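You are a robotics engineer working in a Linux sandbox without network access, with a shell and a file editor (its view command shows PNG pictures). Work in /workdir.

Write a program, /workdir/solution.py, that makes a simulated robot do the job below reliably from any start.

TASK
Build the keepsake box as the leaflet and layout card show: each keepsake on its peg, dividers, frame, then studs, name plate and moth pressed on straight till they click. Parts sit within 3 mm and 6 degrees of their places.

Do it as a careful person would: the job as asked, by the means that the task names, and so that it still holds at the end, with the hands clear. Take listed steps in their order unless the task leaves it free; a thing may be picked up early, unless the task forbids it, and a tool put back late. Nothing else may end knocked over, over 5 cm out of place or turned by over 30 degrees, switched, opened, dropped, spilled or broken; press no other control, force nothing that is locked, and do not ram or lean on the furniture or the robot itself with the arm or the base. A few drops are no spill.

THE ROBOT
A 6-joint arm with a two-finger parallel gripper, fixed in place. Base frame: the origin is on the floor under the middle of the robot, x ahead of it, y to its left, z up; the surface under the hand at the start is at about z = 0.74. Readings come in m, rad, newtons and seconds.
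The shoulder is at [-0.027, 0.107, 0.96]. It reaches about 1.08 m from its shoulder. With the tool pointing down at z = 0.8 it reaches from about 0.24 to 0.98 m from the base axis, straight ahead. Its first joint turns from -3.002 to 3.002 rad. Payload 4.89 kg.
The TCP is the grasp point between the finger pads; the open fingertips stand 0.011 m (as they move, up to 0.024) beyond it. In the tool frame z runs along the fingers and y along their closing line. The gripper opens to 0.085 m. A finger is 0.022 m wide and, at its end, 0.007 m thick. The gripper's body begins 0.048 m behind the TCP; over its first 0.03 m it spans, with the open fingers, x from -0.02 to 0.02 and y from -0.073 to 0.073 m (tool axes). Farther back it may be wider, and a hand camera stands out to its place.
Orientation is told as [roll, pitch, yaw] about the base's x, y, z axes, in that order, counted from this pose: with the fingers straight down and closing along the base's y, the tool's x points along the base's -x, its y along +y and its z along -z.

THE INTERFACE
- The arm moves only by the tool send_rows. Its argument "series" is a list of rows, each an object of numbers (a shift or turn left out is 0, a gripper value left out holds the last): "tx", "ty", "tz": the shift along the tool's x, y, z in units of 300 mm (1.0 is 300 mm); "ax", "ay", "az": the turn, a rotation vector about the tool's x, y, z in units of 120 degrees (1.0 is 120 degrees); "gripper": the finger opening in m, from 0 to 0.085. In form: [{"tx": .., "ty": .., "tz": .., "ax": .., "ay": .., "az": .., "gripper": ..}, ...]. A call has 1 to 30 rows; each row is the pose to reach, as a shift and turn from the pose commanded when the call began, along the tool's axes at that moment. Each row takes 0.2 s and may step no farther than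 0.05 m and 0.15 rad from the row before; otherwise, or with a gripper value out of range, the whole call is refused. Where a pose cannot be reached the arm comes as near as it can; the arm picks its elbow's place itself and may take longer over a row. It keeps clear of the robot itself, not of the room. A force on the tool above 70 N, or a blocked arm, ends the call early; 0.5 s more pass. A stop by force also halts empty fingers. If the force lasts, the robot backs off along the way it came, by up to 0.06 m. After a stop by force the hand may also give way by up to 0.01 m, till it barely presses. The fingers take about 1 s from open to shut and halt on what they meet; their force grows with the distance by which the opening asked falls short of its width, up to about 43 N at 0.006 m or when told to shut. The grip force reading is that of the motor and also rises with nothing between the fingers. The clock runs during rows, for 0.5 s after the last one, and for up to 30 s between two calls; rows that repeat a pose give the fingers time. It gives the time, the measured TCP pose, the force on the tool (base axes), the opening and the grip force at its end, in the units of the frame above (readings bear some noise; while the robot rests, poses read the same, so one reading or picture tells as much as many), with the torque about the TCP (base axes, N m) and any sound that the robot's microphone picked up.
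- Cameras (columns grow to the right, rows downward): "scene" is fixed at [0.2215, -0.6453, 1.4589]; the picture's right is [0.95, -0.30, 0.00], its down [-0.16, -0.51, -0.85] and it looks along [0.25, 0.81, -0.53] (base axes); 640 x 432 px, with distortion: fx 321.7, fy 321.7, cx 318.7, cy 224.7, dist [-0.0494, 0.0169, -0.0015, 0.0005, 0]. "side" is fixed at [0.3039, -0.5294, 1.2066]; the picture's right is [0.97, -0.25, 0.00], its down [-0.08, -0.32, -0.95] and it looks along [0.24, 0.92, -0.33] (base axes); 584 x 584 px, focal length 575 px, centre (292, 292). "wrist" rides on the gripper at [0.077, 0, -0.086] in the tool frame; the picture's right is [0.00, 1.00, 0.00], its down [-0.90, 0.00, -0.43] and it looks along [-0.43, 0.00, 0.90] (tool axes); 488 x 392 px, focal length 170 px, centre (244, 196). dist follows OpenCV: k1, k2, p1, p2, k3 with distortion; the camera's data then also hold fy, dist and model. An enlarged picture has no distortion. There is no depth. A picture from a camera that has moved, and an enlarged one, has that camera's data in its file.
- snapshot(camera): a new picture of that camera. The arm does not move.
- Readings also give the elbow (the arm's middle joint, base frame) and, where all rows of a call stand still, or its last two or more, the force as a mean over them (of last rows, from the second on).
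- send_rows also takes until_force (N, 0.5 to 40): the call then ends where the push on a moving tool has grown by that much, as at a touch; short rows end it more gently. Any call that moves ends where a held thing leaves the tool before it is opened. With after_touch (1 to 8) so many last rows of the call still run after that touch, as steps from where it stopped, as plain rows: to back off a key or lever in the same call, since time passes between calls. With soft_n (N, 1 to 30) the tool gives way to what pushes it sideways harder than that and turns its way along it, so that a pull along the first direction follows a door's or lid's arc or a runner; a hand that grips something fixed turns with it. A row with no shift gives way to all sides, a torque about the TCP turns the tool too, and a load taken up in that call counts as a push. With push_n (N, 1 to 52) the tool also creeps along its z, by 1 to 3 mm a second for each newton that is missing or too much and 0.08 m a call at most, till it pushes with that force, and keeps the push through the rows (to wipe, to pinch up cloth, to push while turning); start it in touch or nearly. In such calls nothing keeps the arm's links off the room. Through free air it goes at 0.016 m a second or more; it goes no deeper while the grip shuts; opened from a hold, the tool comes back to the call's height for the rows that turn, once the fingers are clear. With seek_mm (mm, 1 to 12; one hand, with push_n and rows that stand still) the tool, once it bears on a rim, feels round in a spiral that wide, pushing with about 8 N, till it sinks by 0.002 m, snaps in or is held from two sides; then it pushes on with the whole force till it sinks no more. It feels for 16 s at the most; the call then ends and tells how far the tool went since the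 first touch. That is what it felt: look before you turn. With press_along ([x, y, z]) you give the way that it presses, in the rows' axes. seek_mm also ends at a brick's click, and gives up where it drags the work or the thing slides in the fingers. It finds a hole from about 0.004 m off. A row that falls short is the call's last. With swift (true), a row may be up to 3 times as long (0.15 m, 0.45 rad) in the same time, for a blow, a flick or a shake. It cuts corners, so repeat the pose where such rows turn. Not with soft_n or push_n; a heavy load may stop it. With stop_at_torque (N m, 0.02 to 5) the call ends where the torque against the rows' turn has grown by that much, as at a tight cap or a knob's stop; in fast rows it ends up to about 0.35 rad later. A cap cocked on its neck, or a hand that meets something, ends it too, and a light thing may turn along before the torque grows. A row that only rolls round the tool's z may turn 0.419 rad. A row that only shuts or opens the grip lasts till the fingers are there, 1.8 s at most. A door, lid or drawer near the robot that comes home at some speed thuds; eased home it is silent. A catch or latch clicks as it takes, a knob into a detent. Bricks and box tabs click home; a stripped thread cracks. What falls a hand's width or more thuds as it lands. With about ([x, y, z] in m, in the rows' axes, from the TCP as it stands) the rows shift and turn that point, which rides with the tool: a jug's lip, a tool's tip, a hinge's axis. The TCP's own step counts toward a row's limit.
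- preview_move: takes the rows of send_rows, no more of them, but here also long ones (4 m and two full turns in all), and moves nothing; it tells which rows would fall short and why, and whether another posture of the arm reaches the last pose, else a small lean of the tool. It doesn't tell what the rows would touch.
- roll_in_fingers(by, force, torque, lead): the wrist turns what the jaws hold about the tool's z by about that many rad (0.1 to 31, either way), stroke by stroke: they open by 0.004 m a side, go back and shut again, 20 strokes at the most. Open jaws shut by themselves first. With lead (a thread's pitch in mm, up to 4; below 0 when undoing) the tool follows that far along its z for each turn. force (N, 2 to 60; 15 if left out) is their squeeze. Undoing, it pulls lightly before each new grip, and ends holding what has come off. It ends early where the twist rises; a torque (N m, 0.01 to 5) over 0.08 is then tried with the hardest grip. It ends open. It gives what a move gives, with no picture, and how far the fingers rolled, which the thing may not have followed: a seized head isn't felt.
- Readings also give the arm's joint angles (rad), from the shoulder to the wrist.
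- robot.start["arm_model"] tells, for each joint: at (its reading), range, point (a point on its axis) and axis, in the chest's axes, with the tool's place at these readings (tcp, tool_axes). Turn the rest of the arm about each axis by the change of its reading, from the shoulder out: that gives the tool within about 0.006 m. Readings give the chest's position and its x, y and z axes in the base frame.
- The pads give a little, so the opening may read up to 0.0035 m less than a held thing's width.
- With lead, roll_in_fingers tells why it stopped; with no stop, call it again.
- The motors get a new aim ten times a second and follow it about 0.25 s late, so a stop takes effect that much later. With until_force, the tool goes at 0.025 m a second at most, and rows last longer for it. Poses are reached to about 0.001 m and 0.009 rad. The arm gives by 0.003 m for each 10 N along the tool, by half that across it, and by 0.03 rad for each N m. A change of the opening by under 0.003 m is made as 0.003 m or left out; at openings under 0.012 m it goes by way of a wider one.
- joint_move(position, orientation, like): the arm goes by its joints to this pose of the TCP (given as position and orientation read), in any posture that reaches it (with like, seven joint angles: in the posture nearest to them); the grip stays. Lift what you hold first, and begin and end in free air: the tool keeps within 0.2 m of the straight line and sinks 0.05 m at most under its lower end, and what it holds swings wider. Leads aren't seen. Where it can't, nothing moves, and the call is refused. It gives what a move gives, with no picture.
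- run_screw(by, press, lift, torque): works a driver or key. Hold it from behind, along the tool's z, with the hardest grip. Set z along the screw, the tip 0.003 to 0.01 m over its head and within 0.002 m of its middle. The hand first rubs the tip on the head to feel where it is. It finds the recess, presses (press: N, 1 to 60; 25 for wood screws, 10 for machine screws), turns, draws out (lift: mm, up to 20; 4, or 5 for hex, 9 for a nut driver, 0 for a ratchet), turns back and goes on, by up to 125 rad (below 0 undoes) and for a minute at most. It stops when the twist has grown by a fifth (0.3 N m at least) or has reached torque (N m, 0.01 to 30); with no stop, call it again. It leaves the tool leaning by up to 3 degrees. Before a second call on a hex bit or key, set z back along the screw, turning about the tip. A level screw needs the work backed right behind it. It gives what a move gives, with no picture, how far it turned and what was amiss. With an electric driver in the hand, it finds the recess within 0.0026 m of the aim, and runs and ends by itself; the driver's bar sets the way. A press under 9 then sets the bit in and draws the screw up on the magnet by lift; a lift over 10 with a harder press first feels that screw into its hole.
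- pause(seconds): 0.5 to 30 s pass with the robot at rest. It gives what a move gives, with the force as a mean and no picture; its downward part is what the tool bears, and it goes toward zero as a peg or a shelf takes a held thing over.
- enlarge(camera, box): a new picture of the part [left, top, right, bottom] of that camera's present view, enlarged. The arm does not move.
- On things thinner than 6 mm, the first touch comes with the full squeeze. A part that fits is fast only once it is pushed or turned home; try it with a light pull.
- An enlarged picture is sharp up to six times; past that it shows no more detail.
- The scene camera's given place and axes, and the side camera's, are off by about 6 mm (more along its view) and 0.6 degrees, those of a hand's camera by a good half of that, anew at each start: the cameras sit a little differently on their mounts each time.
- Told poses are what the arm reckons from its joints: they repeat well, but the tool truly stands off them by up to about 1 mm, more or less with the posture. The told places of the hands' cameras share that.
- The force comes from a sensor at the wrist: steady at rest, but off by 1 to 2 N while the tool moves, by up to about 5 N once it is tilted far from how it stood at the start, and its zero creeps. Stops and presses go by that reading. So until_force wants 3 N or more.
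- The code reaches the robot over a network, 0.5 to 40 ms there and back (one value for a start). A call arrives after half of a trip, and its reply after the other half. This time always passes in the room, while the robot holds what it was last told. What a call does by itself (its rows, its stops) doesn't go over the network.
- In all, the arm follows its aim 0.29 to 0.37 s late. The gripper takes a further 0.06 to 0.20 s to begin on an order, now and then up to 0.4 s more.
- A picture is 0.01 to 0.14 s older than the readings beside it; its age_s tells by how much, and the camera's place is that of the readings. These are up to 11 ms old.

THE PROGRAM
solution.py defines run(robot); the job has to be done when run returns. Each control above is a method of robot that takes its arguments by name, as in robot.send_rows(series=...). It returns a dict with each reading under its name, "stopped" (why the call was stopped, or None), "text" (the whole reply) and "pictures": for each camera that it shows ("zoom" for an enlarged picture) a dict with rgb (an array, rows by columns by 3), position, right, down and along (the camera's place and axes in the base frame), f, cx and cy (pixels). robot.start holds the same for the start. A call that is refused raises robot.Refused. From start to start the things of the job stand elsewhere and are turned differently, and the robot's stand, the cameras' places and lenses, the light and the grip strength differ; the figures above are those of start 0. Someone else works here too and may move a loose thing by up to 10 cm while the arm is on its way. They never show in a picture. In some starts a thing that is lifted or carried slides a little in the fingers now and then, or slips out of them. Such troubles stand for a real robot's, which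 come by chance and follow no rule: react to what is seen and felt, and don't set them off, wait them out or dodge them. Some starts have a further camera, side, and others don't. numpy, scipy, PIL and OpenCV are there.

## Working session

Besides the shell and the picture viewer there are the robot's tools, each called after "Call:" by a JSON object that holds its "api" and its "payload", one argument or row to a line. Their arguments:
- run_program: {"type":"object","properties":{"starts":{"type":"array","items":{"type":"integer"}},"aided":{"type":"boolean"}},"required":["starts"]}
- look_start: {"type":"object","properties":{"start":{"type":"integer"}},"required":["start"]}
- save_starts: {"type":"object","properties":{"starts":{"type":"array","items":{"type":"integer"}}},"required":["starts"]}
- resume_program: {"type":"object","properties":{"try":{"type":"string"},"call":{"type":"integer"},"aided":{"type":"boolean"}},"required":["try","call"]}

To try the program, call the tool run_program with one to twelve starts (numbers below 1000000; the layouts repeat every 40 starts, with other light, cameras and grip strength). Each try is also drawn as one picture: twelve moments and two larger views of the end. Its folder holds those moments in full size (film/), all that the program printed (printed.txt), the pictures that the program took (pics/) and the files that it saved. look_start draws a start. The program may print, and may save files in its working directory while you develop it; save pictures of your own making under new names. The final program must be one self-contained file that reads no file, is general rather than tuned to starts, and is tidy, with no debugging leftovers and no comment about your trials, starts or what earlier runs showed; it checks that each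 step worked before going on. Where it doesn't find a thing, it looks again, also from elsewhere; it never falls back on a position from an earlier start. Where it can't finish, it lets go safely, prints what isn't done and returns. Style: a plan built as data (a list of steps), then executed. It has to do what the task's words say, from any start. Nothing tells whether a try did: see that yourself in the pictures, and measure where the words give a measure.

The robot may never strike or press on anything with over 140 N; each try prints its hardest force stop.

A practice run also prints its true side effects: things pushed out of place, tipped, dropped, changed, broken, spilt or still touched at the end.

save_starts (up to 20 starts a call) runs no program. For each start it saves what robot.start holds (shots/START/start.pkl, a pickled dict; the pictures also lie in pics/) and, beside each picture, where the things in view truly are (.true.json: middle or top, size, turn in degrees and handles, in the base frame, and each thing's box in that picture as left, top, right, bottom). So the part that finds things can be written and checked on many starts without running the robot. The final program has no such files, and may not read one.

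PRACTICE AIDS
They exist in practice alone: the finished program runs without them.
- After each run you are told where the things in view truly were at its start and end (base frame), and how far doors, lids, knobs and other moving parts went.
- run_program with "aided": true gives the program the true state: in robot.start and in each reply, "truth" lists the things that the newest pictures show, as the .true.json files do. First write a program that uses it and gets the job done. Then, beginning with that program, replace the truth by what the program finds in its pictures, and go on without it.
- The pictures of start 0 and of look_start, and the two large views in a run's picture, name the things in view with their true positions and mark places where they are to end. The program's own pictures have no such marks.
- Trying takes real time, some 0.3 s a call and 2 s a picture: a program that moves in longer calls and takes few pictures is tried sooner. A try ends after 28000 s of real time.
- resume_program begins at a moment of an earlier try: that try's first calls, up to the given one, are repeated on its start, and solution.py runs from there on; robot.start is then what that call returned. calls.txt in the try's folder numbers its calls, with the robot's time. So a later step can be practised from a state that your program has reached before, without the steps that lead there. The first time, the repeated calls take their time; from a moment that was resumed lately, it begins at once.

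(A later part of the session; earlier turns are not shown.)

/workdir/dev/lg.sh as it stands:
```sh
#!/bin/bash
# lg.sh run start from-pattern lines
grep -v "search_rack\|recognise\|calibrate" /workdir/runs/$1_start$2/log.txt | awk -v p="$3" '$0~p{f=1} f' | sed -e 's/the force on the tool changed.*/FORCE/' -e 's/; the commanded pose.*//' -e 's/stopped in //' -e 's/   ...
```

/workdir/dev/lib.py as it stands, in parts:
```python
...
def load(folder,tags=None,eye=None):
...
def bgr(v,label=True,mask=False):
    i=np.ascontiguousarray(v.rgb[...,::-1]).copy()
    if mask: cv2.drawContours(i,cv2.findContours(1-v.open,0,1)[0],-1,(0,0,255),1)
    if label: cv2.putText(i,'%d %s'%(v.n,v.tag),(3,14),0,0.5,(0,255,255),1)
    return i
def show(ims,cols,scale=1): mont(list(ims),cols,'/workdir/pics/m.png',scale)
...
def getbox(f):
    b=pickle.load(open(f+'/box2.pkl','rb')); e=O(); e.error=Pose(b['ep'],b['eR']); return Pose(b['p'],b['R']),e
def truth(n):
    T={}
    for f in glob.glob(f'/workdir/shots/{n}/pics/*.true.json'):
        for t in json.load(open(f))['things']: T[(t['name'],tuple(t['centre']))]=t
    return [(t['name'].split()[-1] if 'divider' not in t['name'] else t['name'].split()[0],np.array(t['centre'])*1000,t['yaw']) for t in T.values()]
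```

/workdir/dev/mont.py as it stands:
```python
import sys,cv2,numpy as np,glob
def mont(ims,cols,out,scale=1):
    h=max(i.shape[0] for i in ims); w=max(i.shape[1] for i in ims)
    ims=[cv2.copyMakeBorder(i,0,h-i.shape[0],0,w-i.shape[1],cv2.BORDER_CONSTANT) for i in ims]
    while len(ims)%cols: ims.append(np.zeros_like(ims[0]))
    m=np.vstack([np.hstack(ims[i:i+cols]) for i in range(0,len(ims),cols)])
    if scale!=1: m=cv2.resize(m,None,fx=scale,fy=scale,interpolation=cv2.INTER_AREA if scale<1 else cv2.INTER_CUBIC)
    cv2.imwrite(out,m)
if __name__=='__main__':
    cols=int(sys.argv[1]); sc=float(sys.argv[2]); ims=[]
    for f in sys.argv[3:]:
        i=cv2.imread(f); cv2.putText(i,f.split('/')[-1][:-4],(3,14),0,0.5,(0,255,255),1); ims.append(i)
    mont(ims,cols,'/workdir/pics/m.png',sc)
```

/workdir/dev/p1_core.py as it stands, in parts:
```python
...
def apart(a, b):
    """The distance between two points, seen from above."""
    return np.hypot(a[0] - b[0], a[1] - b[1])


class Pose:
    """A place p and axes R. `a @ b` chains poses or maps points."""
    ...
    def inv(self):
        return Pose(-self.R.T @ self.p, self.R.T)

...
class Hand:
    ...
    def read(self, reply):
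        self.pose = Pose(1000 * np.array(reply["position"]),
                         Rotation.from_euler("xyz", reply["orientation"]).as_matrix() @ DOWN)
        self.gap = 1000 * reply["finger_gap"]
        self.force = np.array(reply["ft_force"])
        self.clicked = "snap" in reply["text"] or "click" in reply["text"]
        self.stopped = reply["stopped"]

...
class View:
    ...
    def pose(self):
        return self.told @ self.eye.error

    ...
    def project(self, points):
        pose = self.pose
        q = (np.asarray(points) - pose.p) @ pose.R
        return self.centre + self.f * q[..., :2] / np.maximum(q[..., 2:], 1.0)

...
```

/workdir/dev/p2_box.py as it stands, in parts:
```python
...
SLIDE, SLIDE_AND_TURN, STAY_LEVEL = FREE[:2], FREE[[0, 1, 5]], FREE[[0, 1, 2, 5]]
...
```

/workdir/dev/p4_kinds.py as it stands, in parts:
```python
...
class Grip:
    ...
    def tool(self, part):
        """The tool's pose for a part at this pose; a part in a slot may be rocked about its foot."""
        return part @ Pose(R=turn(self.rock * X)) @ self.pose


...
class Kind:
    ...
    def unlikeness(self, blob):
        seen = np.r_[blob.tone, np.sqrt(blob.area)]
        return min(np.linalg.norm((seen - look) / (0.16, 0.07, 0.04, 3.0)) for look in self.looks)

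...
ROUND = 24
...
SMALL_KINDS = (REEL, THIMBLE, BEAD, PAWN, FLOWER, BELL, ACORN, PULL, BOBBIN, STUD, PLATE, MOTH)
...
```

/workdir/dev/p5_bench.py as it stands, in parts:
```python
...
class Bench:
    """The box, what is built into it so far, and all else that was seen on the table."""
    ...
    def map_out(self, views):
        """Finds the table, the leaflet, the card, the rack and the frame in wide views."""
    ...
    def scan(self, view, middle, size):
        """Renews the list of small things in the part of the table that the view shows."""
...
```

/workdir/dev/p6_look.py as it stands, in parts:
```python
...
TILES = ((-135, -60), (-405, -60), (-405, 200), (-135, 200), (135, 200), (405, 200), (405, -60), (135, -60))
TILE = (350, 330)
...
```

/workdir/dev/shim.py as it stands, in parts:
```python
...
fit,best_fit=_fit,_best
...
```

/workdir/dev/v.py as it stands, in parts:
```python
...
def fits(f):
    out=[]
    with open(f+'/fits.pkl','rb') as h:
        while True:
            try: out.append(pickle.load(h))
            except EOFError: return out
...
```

View /workdir/pics/m.png

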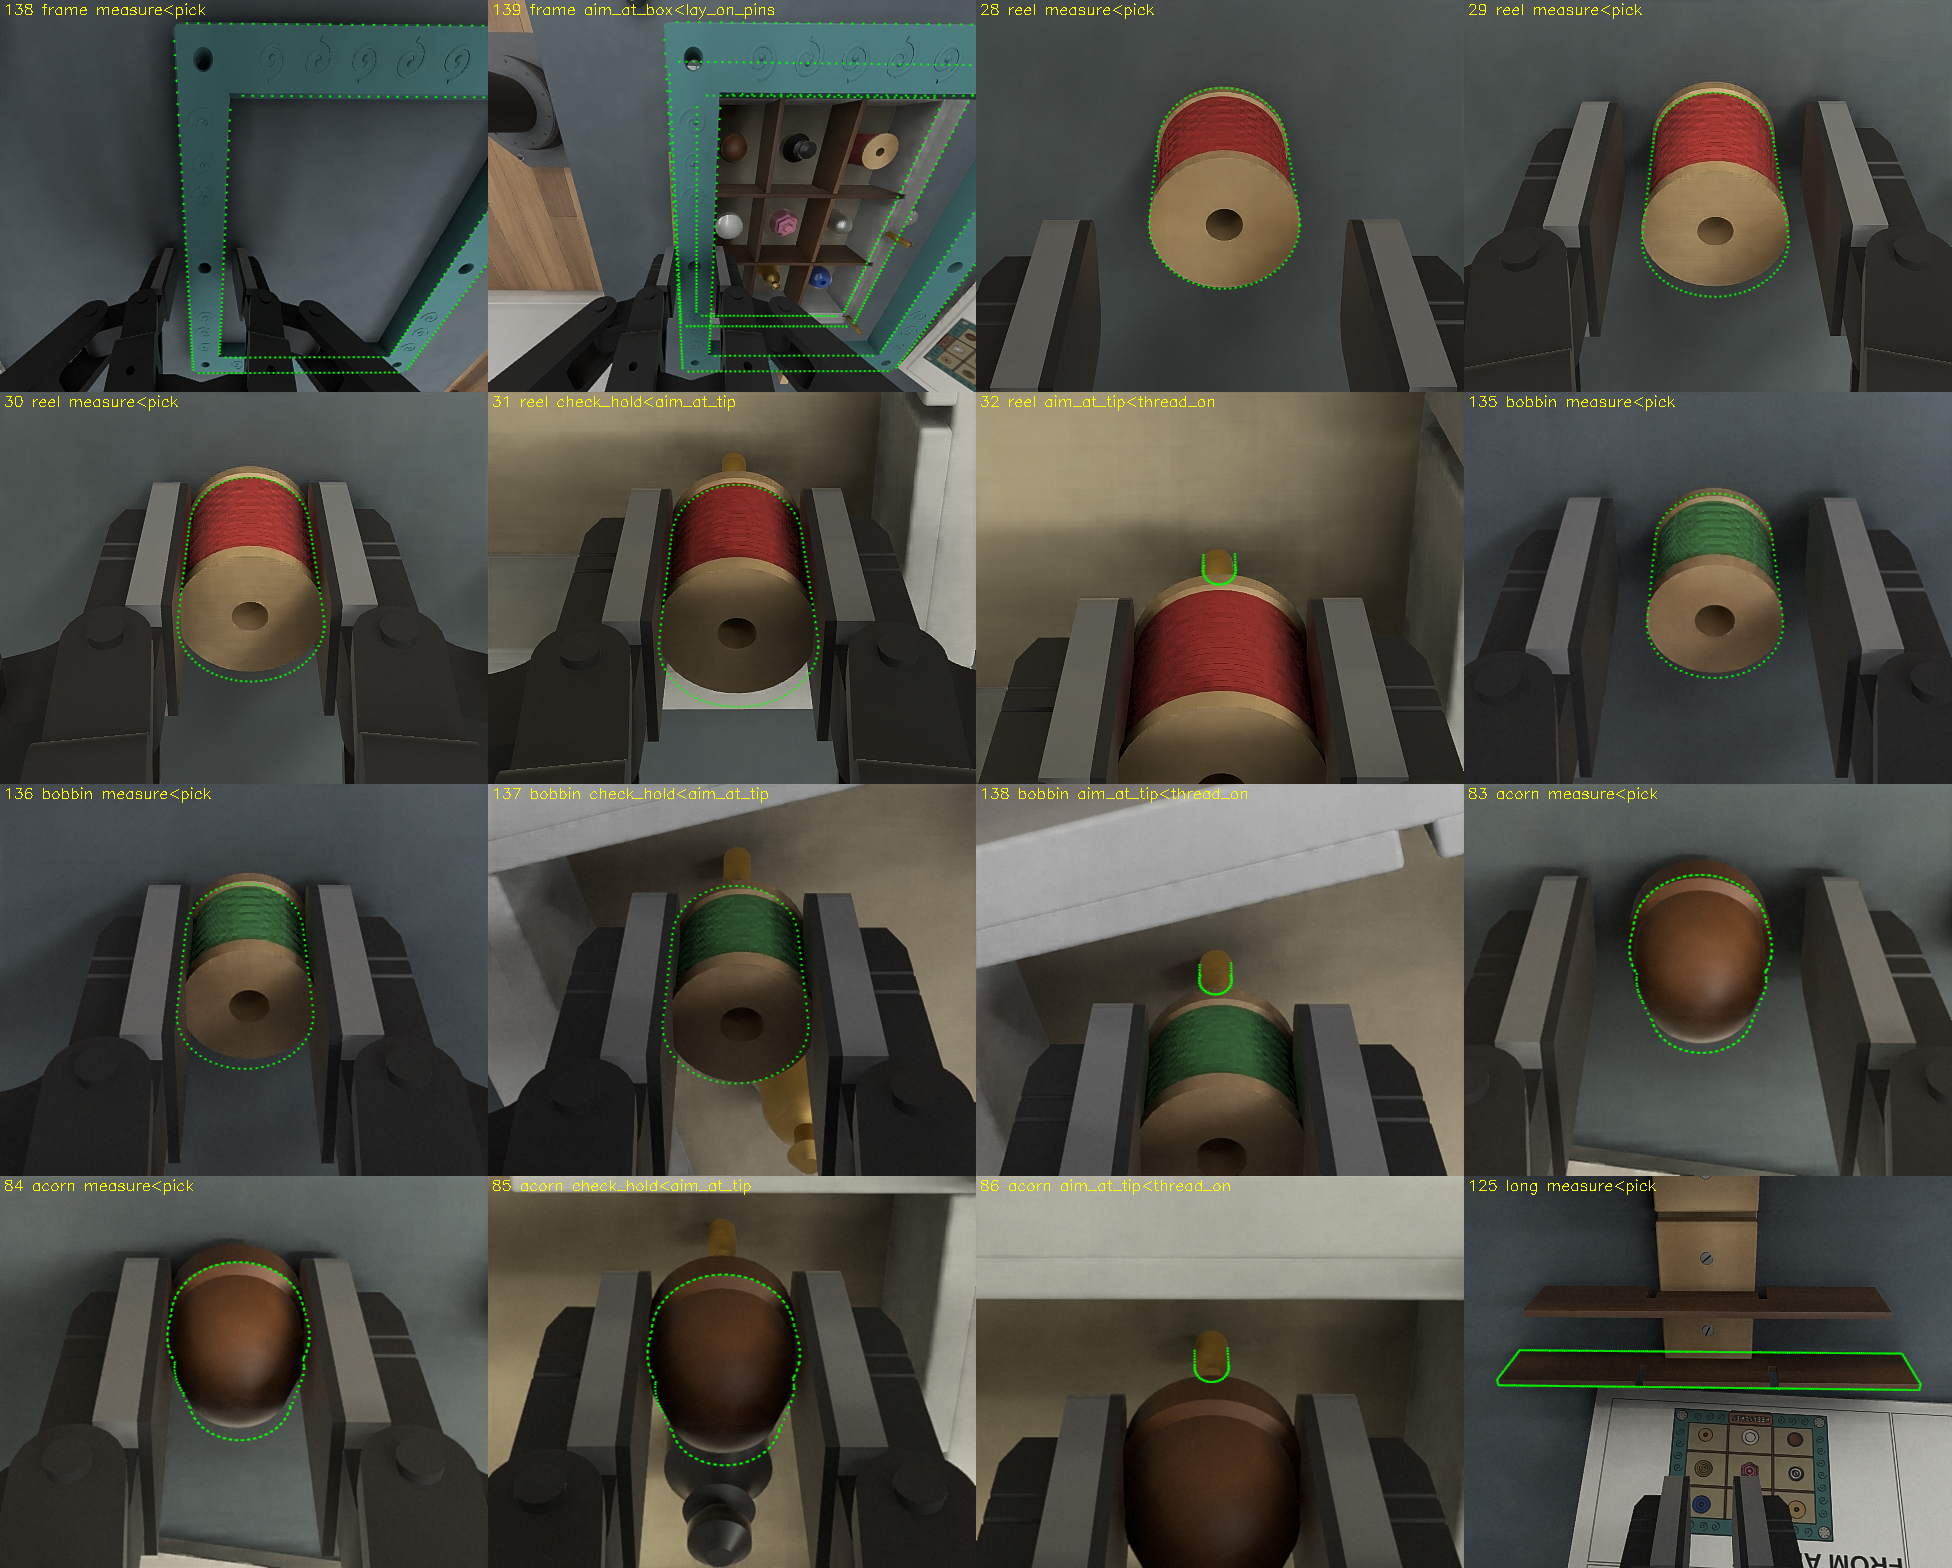

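```bash
cd /workdir; sed -n '386,398p' runs/019_start6/calls.txt | cut -c1-220; dev/lg.sh 019 6 "STEP long divider .* 25" 12; python3 - <<'E'
exec(open('/workdir/dev/lib.py').read())
V=load('runs/019_start0',[26,29,30])+load('runs/019_start3',[138])+load('runs/019_start6',[125])+load('runs/018_start2',[105,114,119])
show([bgr(v,mask=True) for v in V],4,1)
E
```

```text
386 477.1 s enlarge
387 480.6 s send_rows
388 480.6 s enlarge
389 482.8 s send_rows
390 483.7 s send_rows
391 483.7 s enlarge
392 485.2 s send_rows
393 486.0 s send_rows
394 486.9 s send_rows
395 487.7 s send_rows
396 488.9 s send_rows
397 489.7 s send_rows
398 489.7 s enlarge
[351|428] == STEP long divider [ 0. 25.5 6. ] real 386
[354|432] found [911.57 328.17 744.63] yaw -45.0 up 1.00
[354|432] grip cost 2.7 [-32. 0. 42.5] lean 0 rock 0 play 9 seat True
[356|436] fit v115 measure<pick LONG share 0.83 d(tool) [ 0.29 -0.16 -0. ] dyaw -0.00
[360|442] rows 5 {'until_force': 5} z 787.0 gap 12.0 F [0.2 0.2 0.2] 
[361|442] fit v116 measure<pick LONG share 0.83 d(tool) [-0.07 0.11 0. ] dyaw 0.00
[363|445] rows 3 {} z 806.9 gap 0.0 F [-0.2 0.2 0.2] row 3: the held thing left the tool
[363|445] !! TROUBLE in pick a move was stopped: row 3: the held thing left the tool
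[363|445] recover
[364|446] look_round
[368|452] found [911.04 328.49 744.63] yaw -44.9 up 1.00
[368|452] grip cost 2.7 [-32. 0. 42.5] lean 0 rock 0 play 9 seat True
```

View /workdir/pics/m.png

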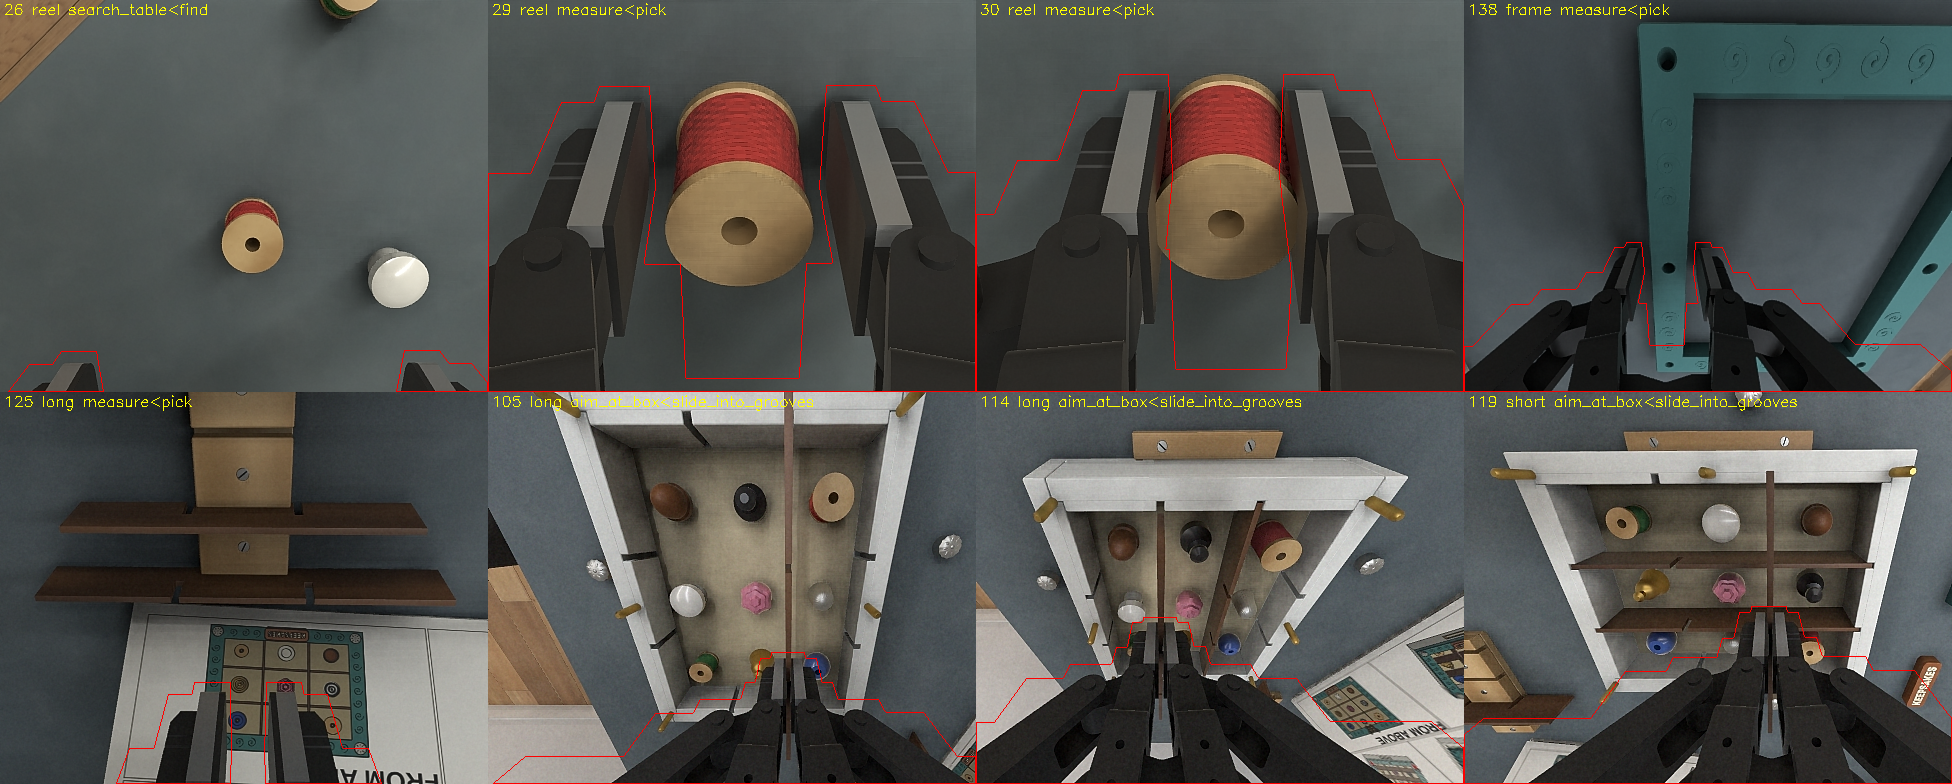

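```bash
cd /workdir; cat > dev/a_grasp.py <<'E'
exec(open('/workdir/dev/v.py').read().split("if __name__")[0])
import collections
R=collections.defaultdict(list)
for f in sorted(glob.glob('runs/019_start*'))+['runs/018_start2']:
    F=fits(f); V={v.n:v for v in load(f,lambda i,t:'pick' in t)}
    for i in range(len(F)-2):
        a,b,c=F[i:i+3]
        if all(q['who']=='measure<pick' for q in (a,b,c)) and b['v']==a['v']+1 and c['v']==a['v']+2:
            k=globals()[a['shape']]
            if k.turns!=ROUND: continue
            seed=Pose(a['sp'],a['sR']); T=V[b['v']].tool.R; out=[]
            if abs(T[2,2])<0.99: continue
            for q in (a,b,c):
                seeds=[seed+T@(x,y,0) for x in (0,-1,1,-2,2) for y in (0,)]
                p,s=best_fit([V[q['v']]],k.shape,seeds,SLIDE,(1.2,0.7,0.7))
                out+=[*(T.T@(p.p-seed.p))[:2],s]
            R[k.name].append(out)
for k,r in R.items():
    r=np.array(r); print('%-8s n=%d'%(k,len(r)),'mean',r.mean(0),'\n            std ',r.std(0),'minshare',r[:,2::3].min(0))
E
time python3 dev/a_grasp.py
```

```text
reel     n=13 mean [0.15 0.01 0.76 0.21 0.04 0.76 0.19 0.07 0.95] 
            std  [0.21 0.19 0.05 0.2  0.19 0.05 0.23 0.4  0.04] minshare [0.69 0.64 0.84]
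thimble  n=7 mean [-0.11  0.13  0.86 -0.19  0.12  0.93 -0.38  0.23  0.93] 
            std  [0.23 0.24 0.05 0.16 0.15 0.02 0.32 0.24 0.06] minshare [0.77 0.91 0.82]
bead     n=7 mean [ 0.13  0.1   0.68  0.21  0.08  0.76  0.14 -0.01  0.72] 
            std  [0.12 0.15 0.03 0.16 0.26 0.05 0.2  0.4  0.05] minshare [0.64 0.69 0.63]
pawn     n=7 mean [ 0.06  0.02  0.98  0.04  0.02  0.9  -0.03 -0.21  0.91] 
            std  [0.18 0.05 0.01 0.2  0.07 0.05 0.22 0.29 0.05] minshare [0.96 0.8  0.81]
flower   n=7 mean [0.41 0.26 0.68 0.87 0.31 0.64 0.61 0.24 0.64] 
            std  [0.2  0.2  0.05 0.19 0.16 0.06 0.18 0.49 0.06] minshare [0.61 0.54 0.51]
bell     n=7 mean [-0.18  0.14  0.89 -0.23  0.04  0.87 -0.24  0.13  0.77] 
            std  [0.22 0.1  0.01 0.14 0.15 0.02 0.14 0.2  0.04] minshare [0.87 0.84 0.72]
acorn    n=7 mean [ 0.39 -0.08  0.8   0.01 -0.08  0.7   0.42 -0.08  0.72] 
            std  [0.24 0.12 0.04 0.21 0.21 0.06 0.17 0.22 0.09] minshare [0.73 0.63 0.64]
pull     n=7 mean [ 0.33  0.01  0.95  0.38  0.04  0.96  0.29 -0.02  0.98] 
            std  [0.42 0.17 0.01 0.32 0.23 0.01 0.25 0.29 0.02] minshare [0.94 0.93 0.94]
bobbin   n=7 mean [ 0.18 -0.06  0.83  0.28 -0.03  0.82  0.3  -0.28  0.95] 
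            std  [0.12 0.14 0.04 0.14 0.17 0.03 0.14 0.41 0.04] minshare [0.73 0.78 0.87]
real	0m6.142s
user	0m6.149s
sys	0m0.164s
```

```bash
cd /workdir; cat > dev/a_survey.py <<'E'
exec(open('/workdir/dev/lib.py').read())
ims=[]
for a in sys.argv[1:]:
    f='runs/'+a; n=int(a.split('start')[1])%40; box,e=getbox(f); tone=pickle.load(open(f+'/box2.pkl','rb'))['tone']
    S=load(f,lambda i,t:'survey' in t,e)[:16]
    B=Bench(box,tone); B.map_out(S[::2])
    for (x,y),v in zip(TILES,S[1::2]): B.scan(v,box@(x,y,0),TILE)
    T=[t for t in truth(n) if t[0] not in('long','short','frame')]
    miss=[t for t in T if min(apart(t[1],b.pose.p) for b in B.blobs)>12]
    print(a,len(B.blobs),'missed',[(t[0],(box.inv()@t[1]).round(),(B.rack.inv()@t[1]).round()) for t in miss],'odd',[((box.inv()@b.pose.p).round(),b.size.round(),b.tone) for b in B.blobs if min(k.unlikeness(b) for k in SMALL_KINDS)>3])
    for t in miss:
        for v in S[1::2]:
            uv=v.project(t[1])
            if 0<uv[0]<488 and 0<uv[1]<392:
                im=bgr(v); cv2.circle(im,tuple(uv.astype(int)),25,(0,0,255),1)
                for b in B.blobs: cv2.circle(im,tuple(v.project(b.pose.p).astype(int)),3,(0,255,0),-1)
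                ims.append(im)
if ims: show(ims[:12],4,1)
E
python3 dev/a_survey.py 019_start{0,1,3,4,5,6} 018_start2; dev/lg.sh 019 4 "STEP reel" 8;  grep -A6 "STEP bobbin" runs/019_start4/log.txt | cut -c1-120
```

```text
019_start0 15 missed [] odd []
019_start1 15 missed [] odd []
019_start3 15 missed [] odd []
019_start4 15 missed [] odd []
019_start5 15 missed [] odd []
019_start6 15 missed [] odd []
018_start2 15 missed [] odd []
[44|48] == STEP reel [-64. 51. 6.] real 40
[77|80] survey 15 blobs 2 boards True ['frame']
[86|91] !! TROUBLE in find it was not found
[86|91] SKIP
[86|91] == STEP thimble [ 0. 51. 6.] real 78
[89|96] found [796.06 203.63 740.21] yaw 99.3 up 1.00
[89|96] grip cost 0.0 [ 0. 0. 27.5] lean 0 rock 0 play 12 seat True
[91|98] fit v56 measure<pick THIMBLE share 0.87 d(tool) [-0.07 -0.39 0. ] dyaw 0.00
[274|335] == STEP bobbin [ 64. -51.   6.] real 290
[298|355] survey 8 blobs 2 boards True ['frame']
[301|359]    fit v133 recognise<search_table REEL share 0.16 d(tool) [-2.64  0.33 -0.01] dyaw 0.00
[301|359]    fit v133 recognise<search_table BELL share 0.54 d(tool) [-2.94  0.52 -0.02] dyaw 0.00
[301|359]    fit v133 recognise<search_table ACORN share 0.60 d(tool) [-1.66  0.52 -0.01] dyaw 0.00
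[301|359]    fit v133 recognise<search_table BOBBIN share 0.76 d(tool) [1.11 0.43 0.01] dyaw 0.00
[301|359]   found [743.42 332.66 740.21] yaw -152.8 up 1.00
```

View /workdir/pics/m.png

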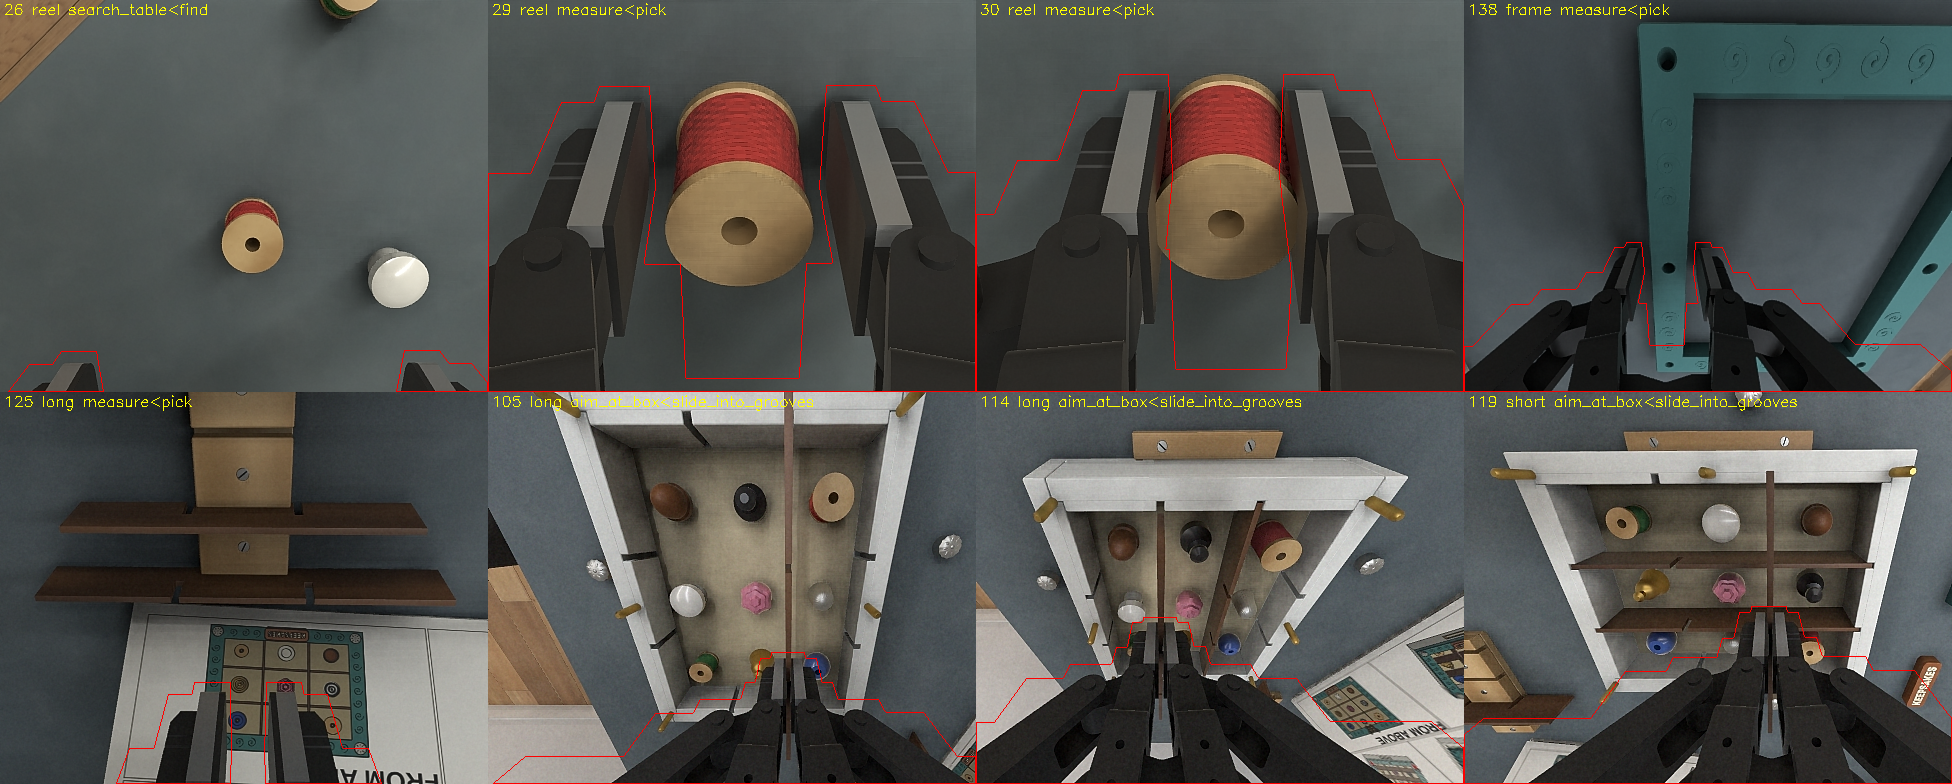

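```bash
cd /workdir; sed -n '/STEP reel/,/SKIP/p' runs/019_start4/log.txt | cut -c1-110; cat >> dev/a_survey.py <<'E'
if len(sys.argv)==2:
    for t in T:
        b=min(B.blobs,key=lambda b:apart(t[1],b.pose.p)); k=[k for k in SMALL_KINDS if k.name==t[0]][0]; print(t[0],b.tone,'%.1f'%np.sqrt(b.area),'slant %.2f un %.1f'%(b.slant,k.unlikeness(b)),(b.pose.p-t[1])[:2])
E
python3 dev/a_survey.py 019_start4; python3 dev/v.py 4 1 019:4:19,21,26,27,28,29,46,47
```

```text
[44|48] == STEP reel [-64.  51.   6.] real 40
[47|53]    fit v27 recognise<search_table REEL share 0.53 d(tool) [ 3.65  0.48 -2.12] dyaw 0.00
[47|53]    fit v27 recognise<search_table PLATE share 0.09 d(tool) [-0.01 -2.13  0.  ] dyaw -3.15
[50|56]    fit v29 recognise<search_table REEL share 0.20 d(tool) [-2.32  0.06 -0.  ] dyaw 0.00
[50|56]    fit v29 recognise<search_table BELL share 0.56 d(tool) [-2.91  0.64 -0.  ] dyaw 0.00
[50|56]    fit v29 recognise<search_table ACORN share 0.59 d(tool) [-1.6   0.66 -0.  ] dyaw 0.00
[50|56]    fit v29 recognise<search_table BOBBIN share 0.73 d(tool) [ 1.12  0.48 -0.  ] dyaw 0.00
[53|60]    fit v31 recognise<search_table REEL share 0.31 d(tool) [-1.04 -1.68  0.28] dyaw 0.00
[53|60]    fit v31 recognise<search_table PLATE share 0.84 d(tool) [-0.33  0.89  0.09] dyaw -0.86
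[77|80] survey 15 blobs 2 boards True ['frame']
[80|84]    fit v49 recognise<search_table REEL share 0.51 d(tool) [ 3.65  0.5  -2.12] dyaw 0.00
[80|84]    fit v49 recognise<search_table PLATE share 0.00 d(tool) [ 0.02  1.38 -0.01] dyaw 2.49
[83|87]    fit v51 recognise<search_table REEL share 0.26 d(tool) [-2.21 -0.71  0.01] dyaw 0.00
[83|87]    fit v51 recognise<search_table BELL share 0.57 d(tool) [-3.01  0.51  0.01] dyaw 0.00
[83|87]    fit v51 recognise<search_table ACORN share 0.58 d(tool) [-1.7   0.58  0.  ] dyaw 0.00
[83|87]    fit v51 recognise<search_table BOBBIN share 0.80 d(tool) [ 1.08  0.42 -0.  ] dyaw 0.00
[86|91]    fit v53 recognise<search_table REEL share 0.27 d(tool) [-0.38 -1.85  0.1 ] dyaw 0.00
[86|91]    fit v53 recognise<search_table PLATE share 0.77 d(tool) [-0.25  0.86  0.06] dyaw -0.73
[86|91] !! TROUBLE in find it was not found
[86|91] SKIP
019_start4 15 missed [] odd []
reel [ 0.13  0.66 -0.09] 32.2 slant 0.66 un 2.6 [1.42 2.07]
thimble [ 0.25  0.14 -0.01] 13.0 slant 0.11 un 0.6 [-0.36 -0.24]
bead [-0.03 -0.53 -0.11] 22.6 slant 0.19 un 2.5 [-0.35 -0.15]
pawn [-0.79  0.08 -0.03] 17.6 slant 0.20 un 1.0 [1.24 0.79]
flower [ 0.31  0.35 -0.26] 24.5 slant 0.31 un 0.5 [-0.92  0.05]
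bell [-0.2   0.75  0.14] 24.1 slant 0.66 un 1.2 [-3.33 -2.08]
acorn [-0.22  0.68 -0.04] 20.6 slant 0.15 un 0.7 [-1.99  0.06]
pull [ 0.79  0.14 -0.01] 23.0 slant 0.35 un 0.1 [ 1.04 -1.82]
bobbin [0.21 0.51 0.07] 23.2 slant 0.33 un 0.4 [-0.33 -0.8 ]
stud [ 0.29  0.13 -0.01] 14.8 slant 0.53 un 0.9 [-0.07 -3.1 ]
stud [ 0.48  0.15 -0.01] 13.1 slant 0.21 un 0.4 [-1.69  0.22]
```

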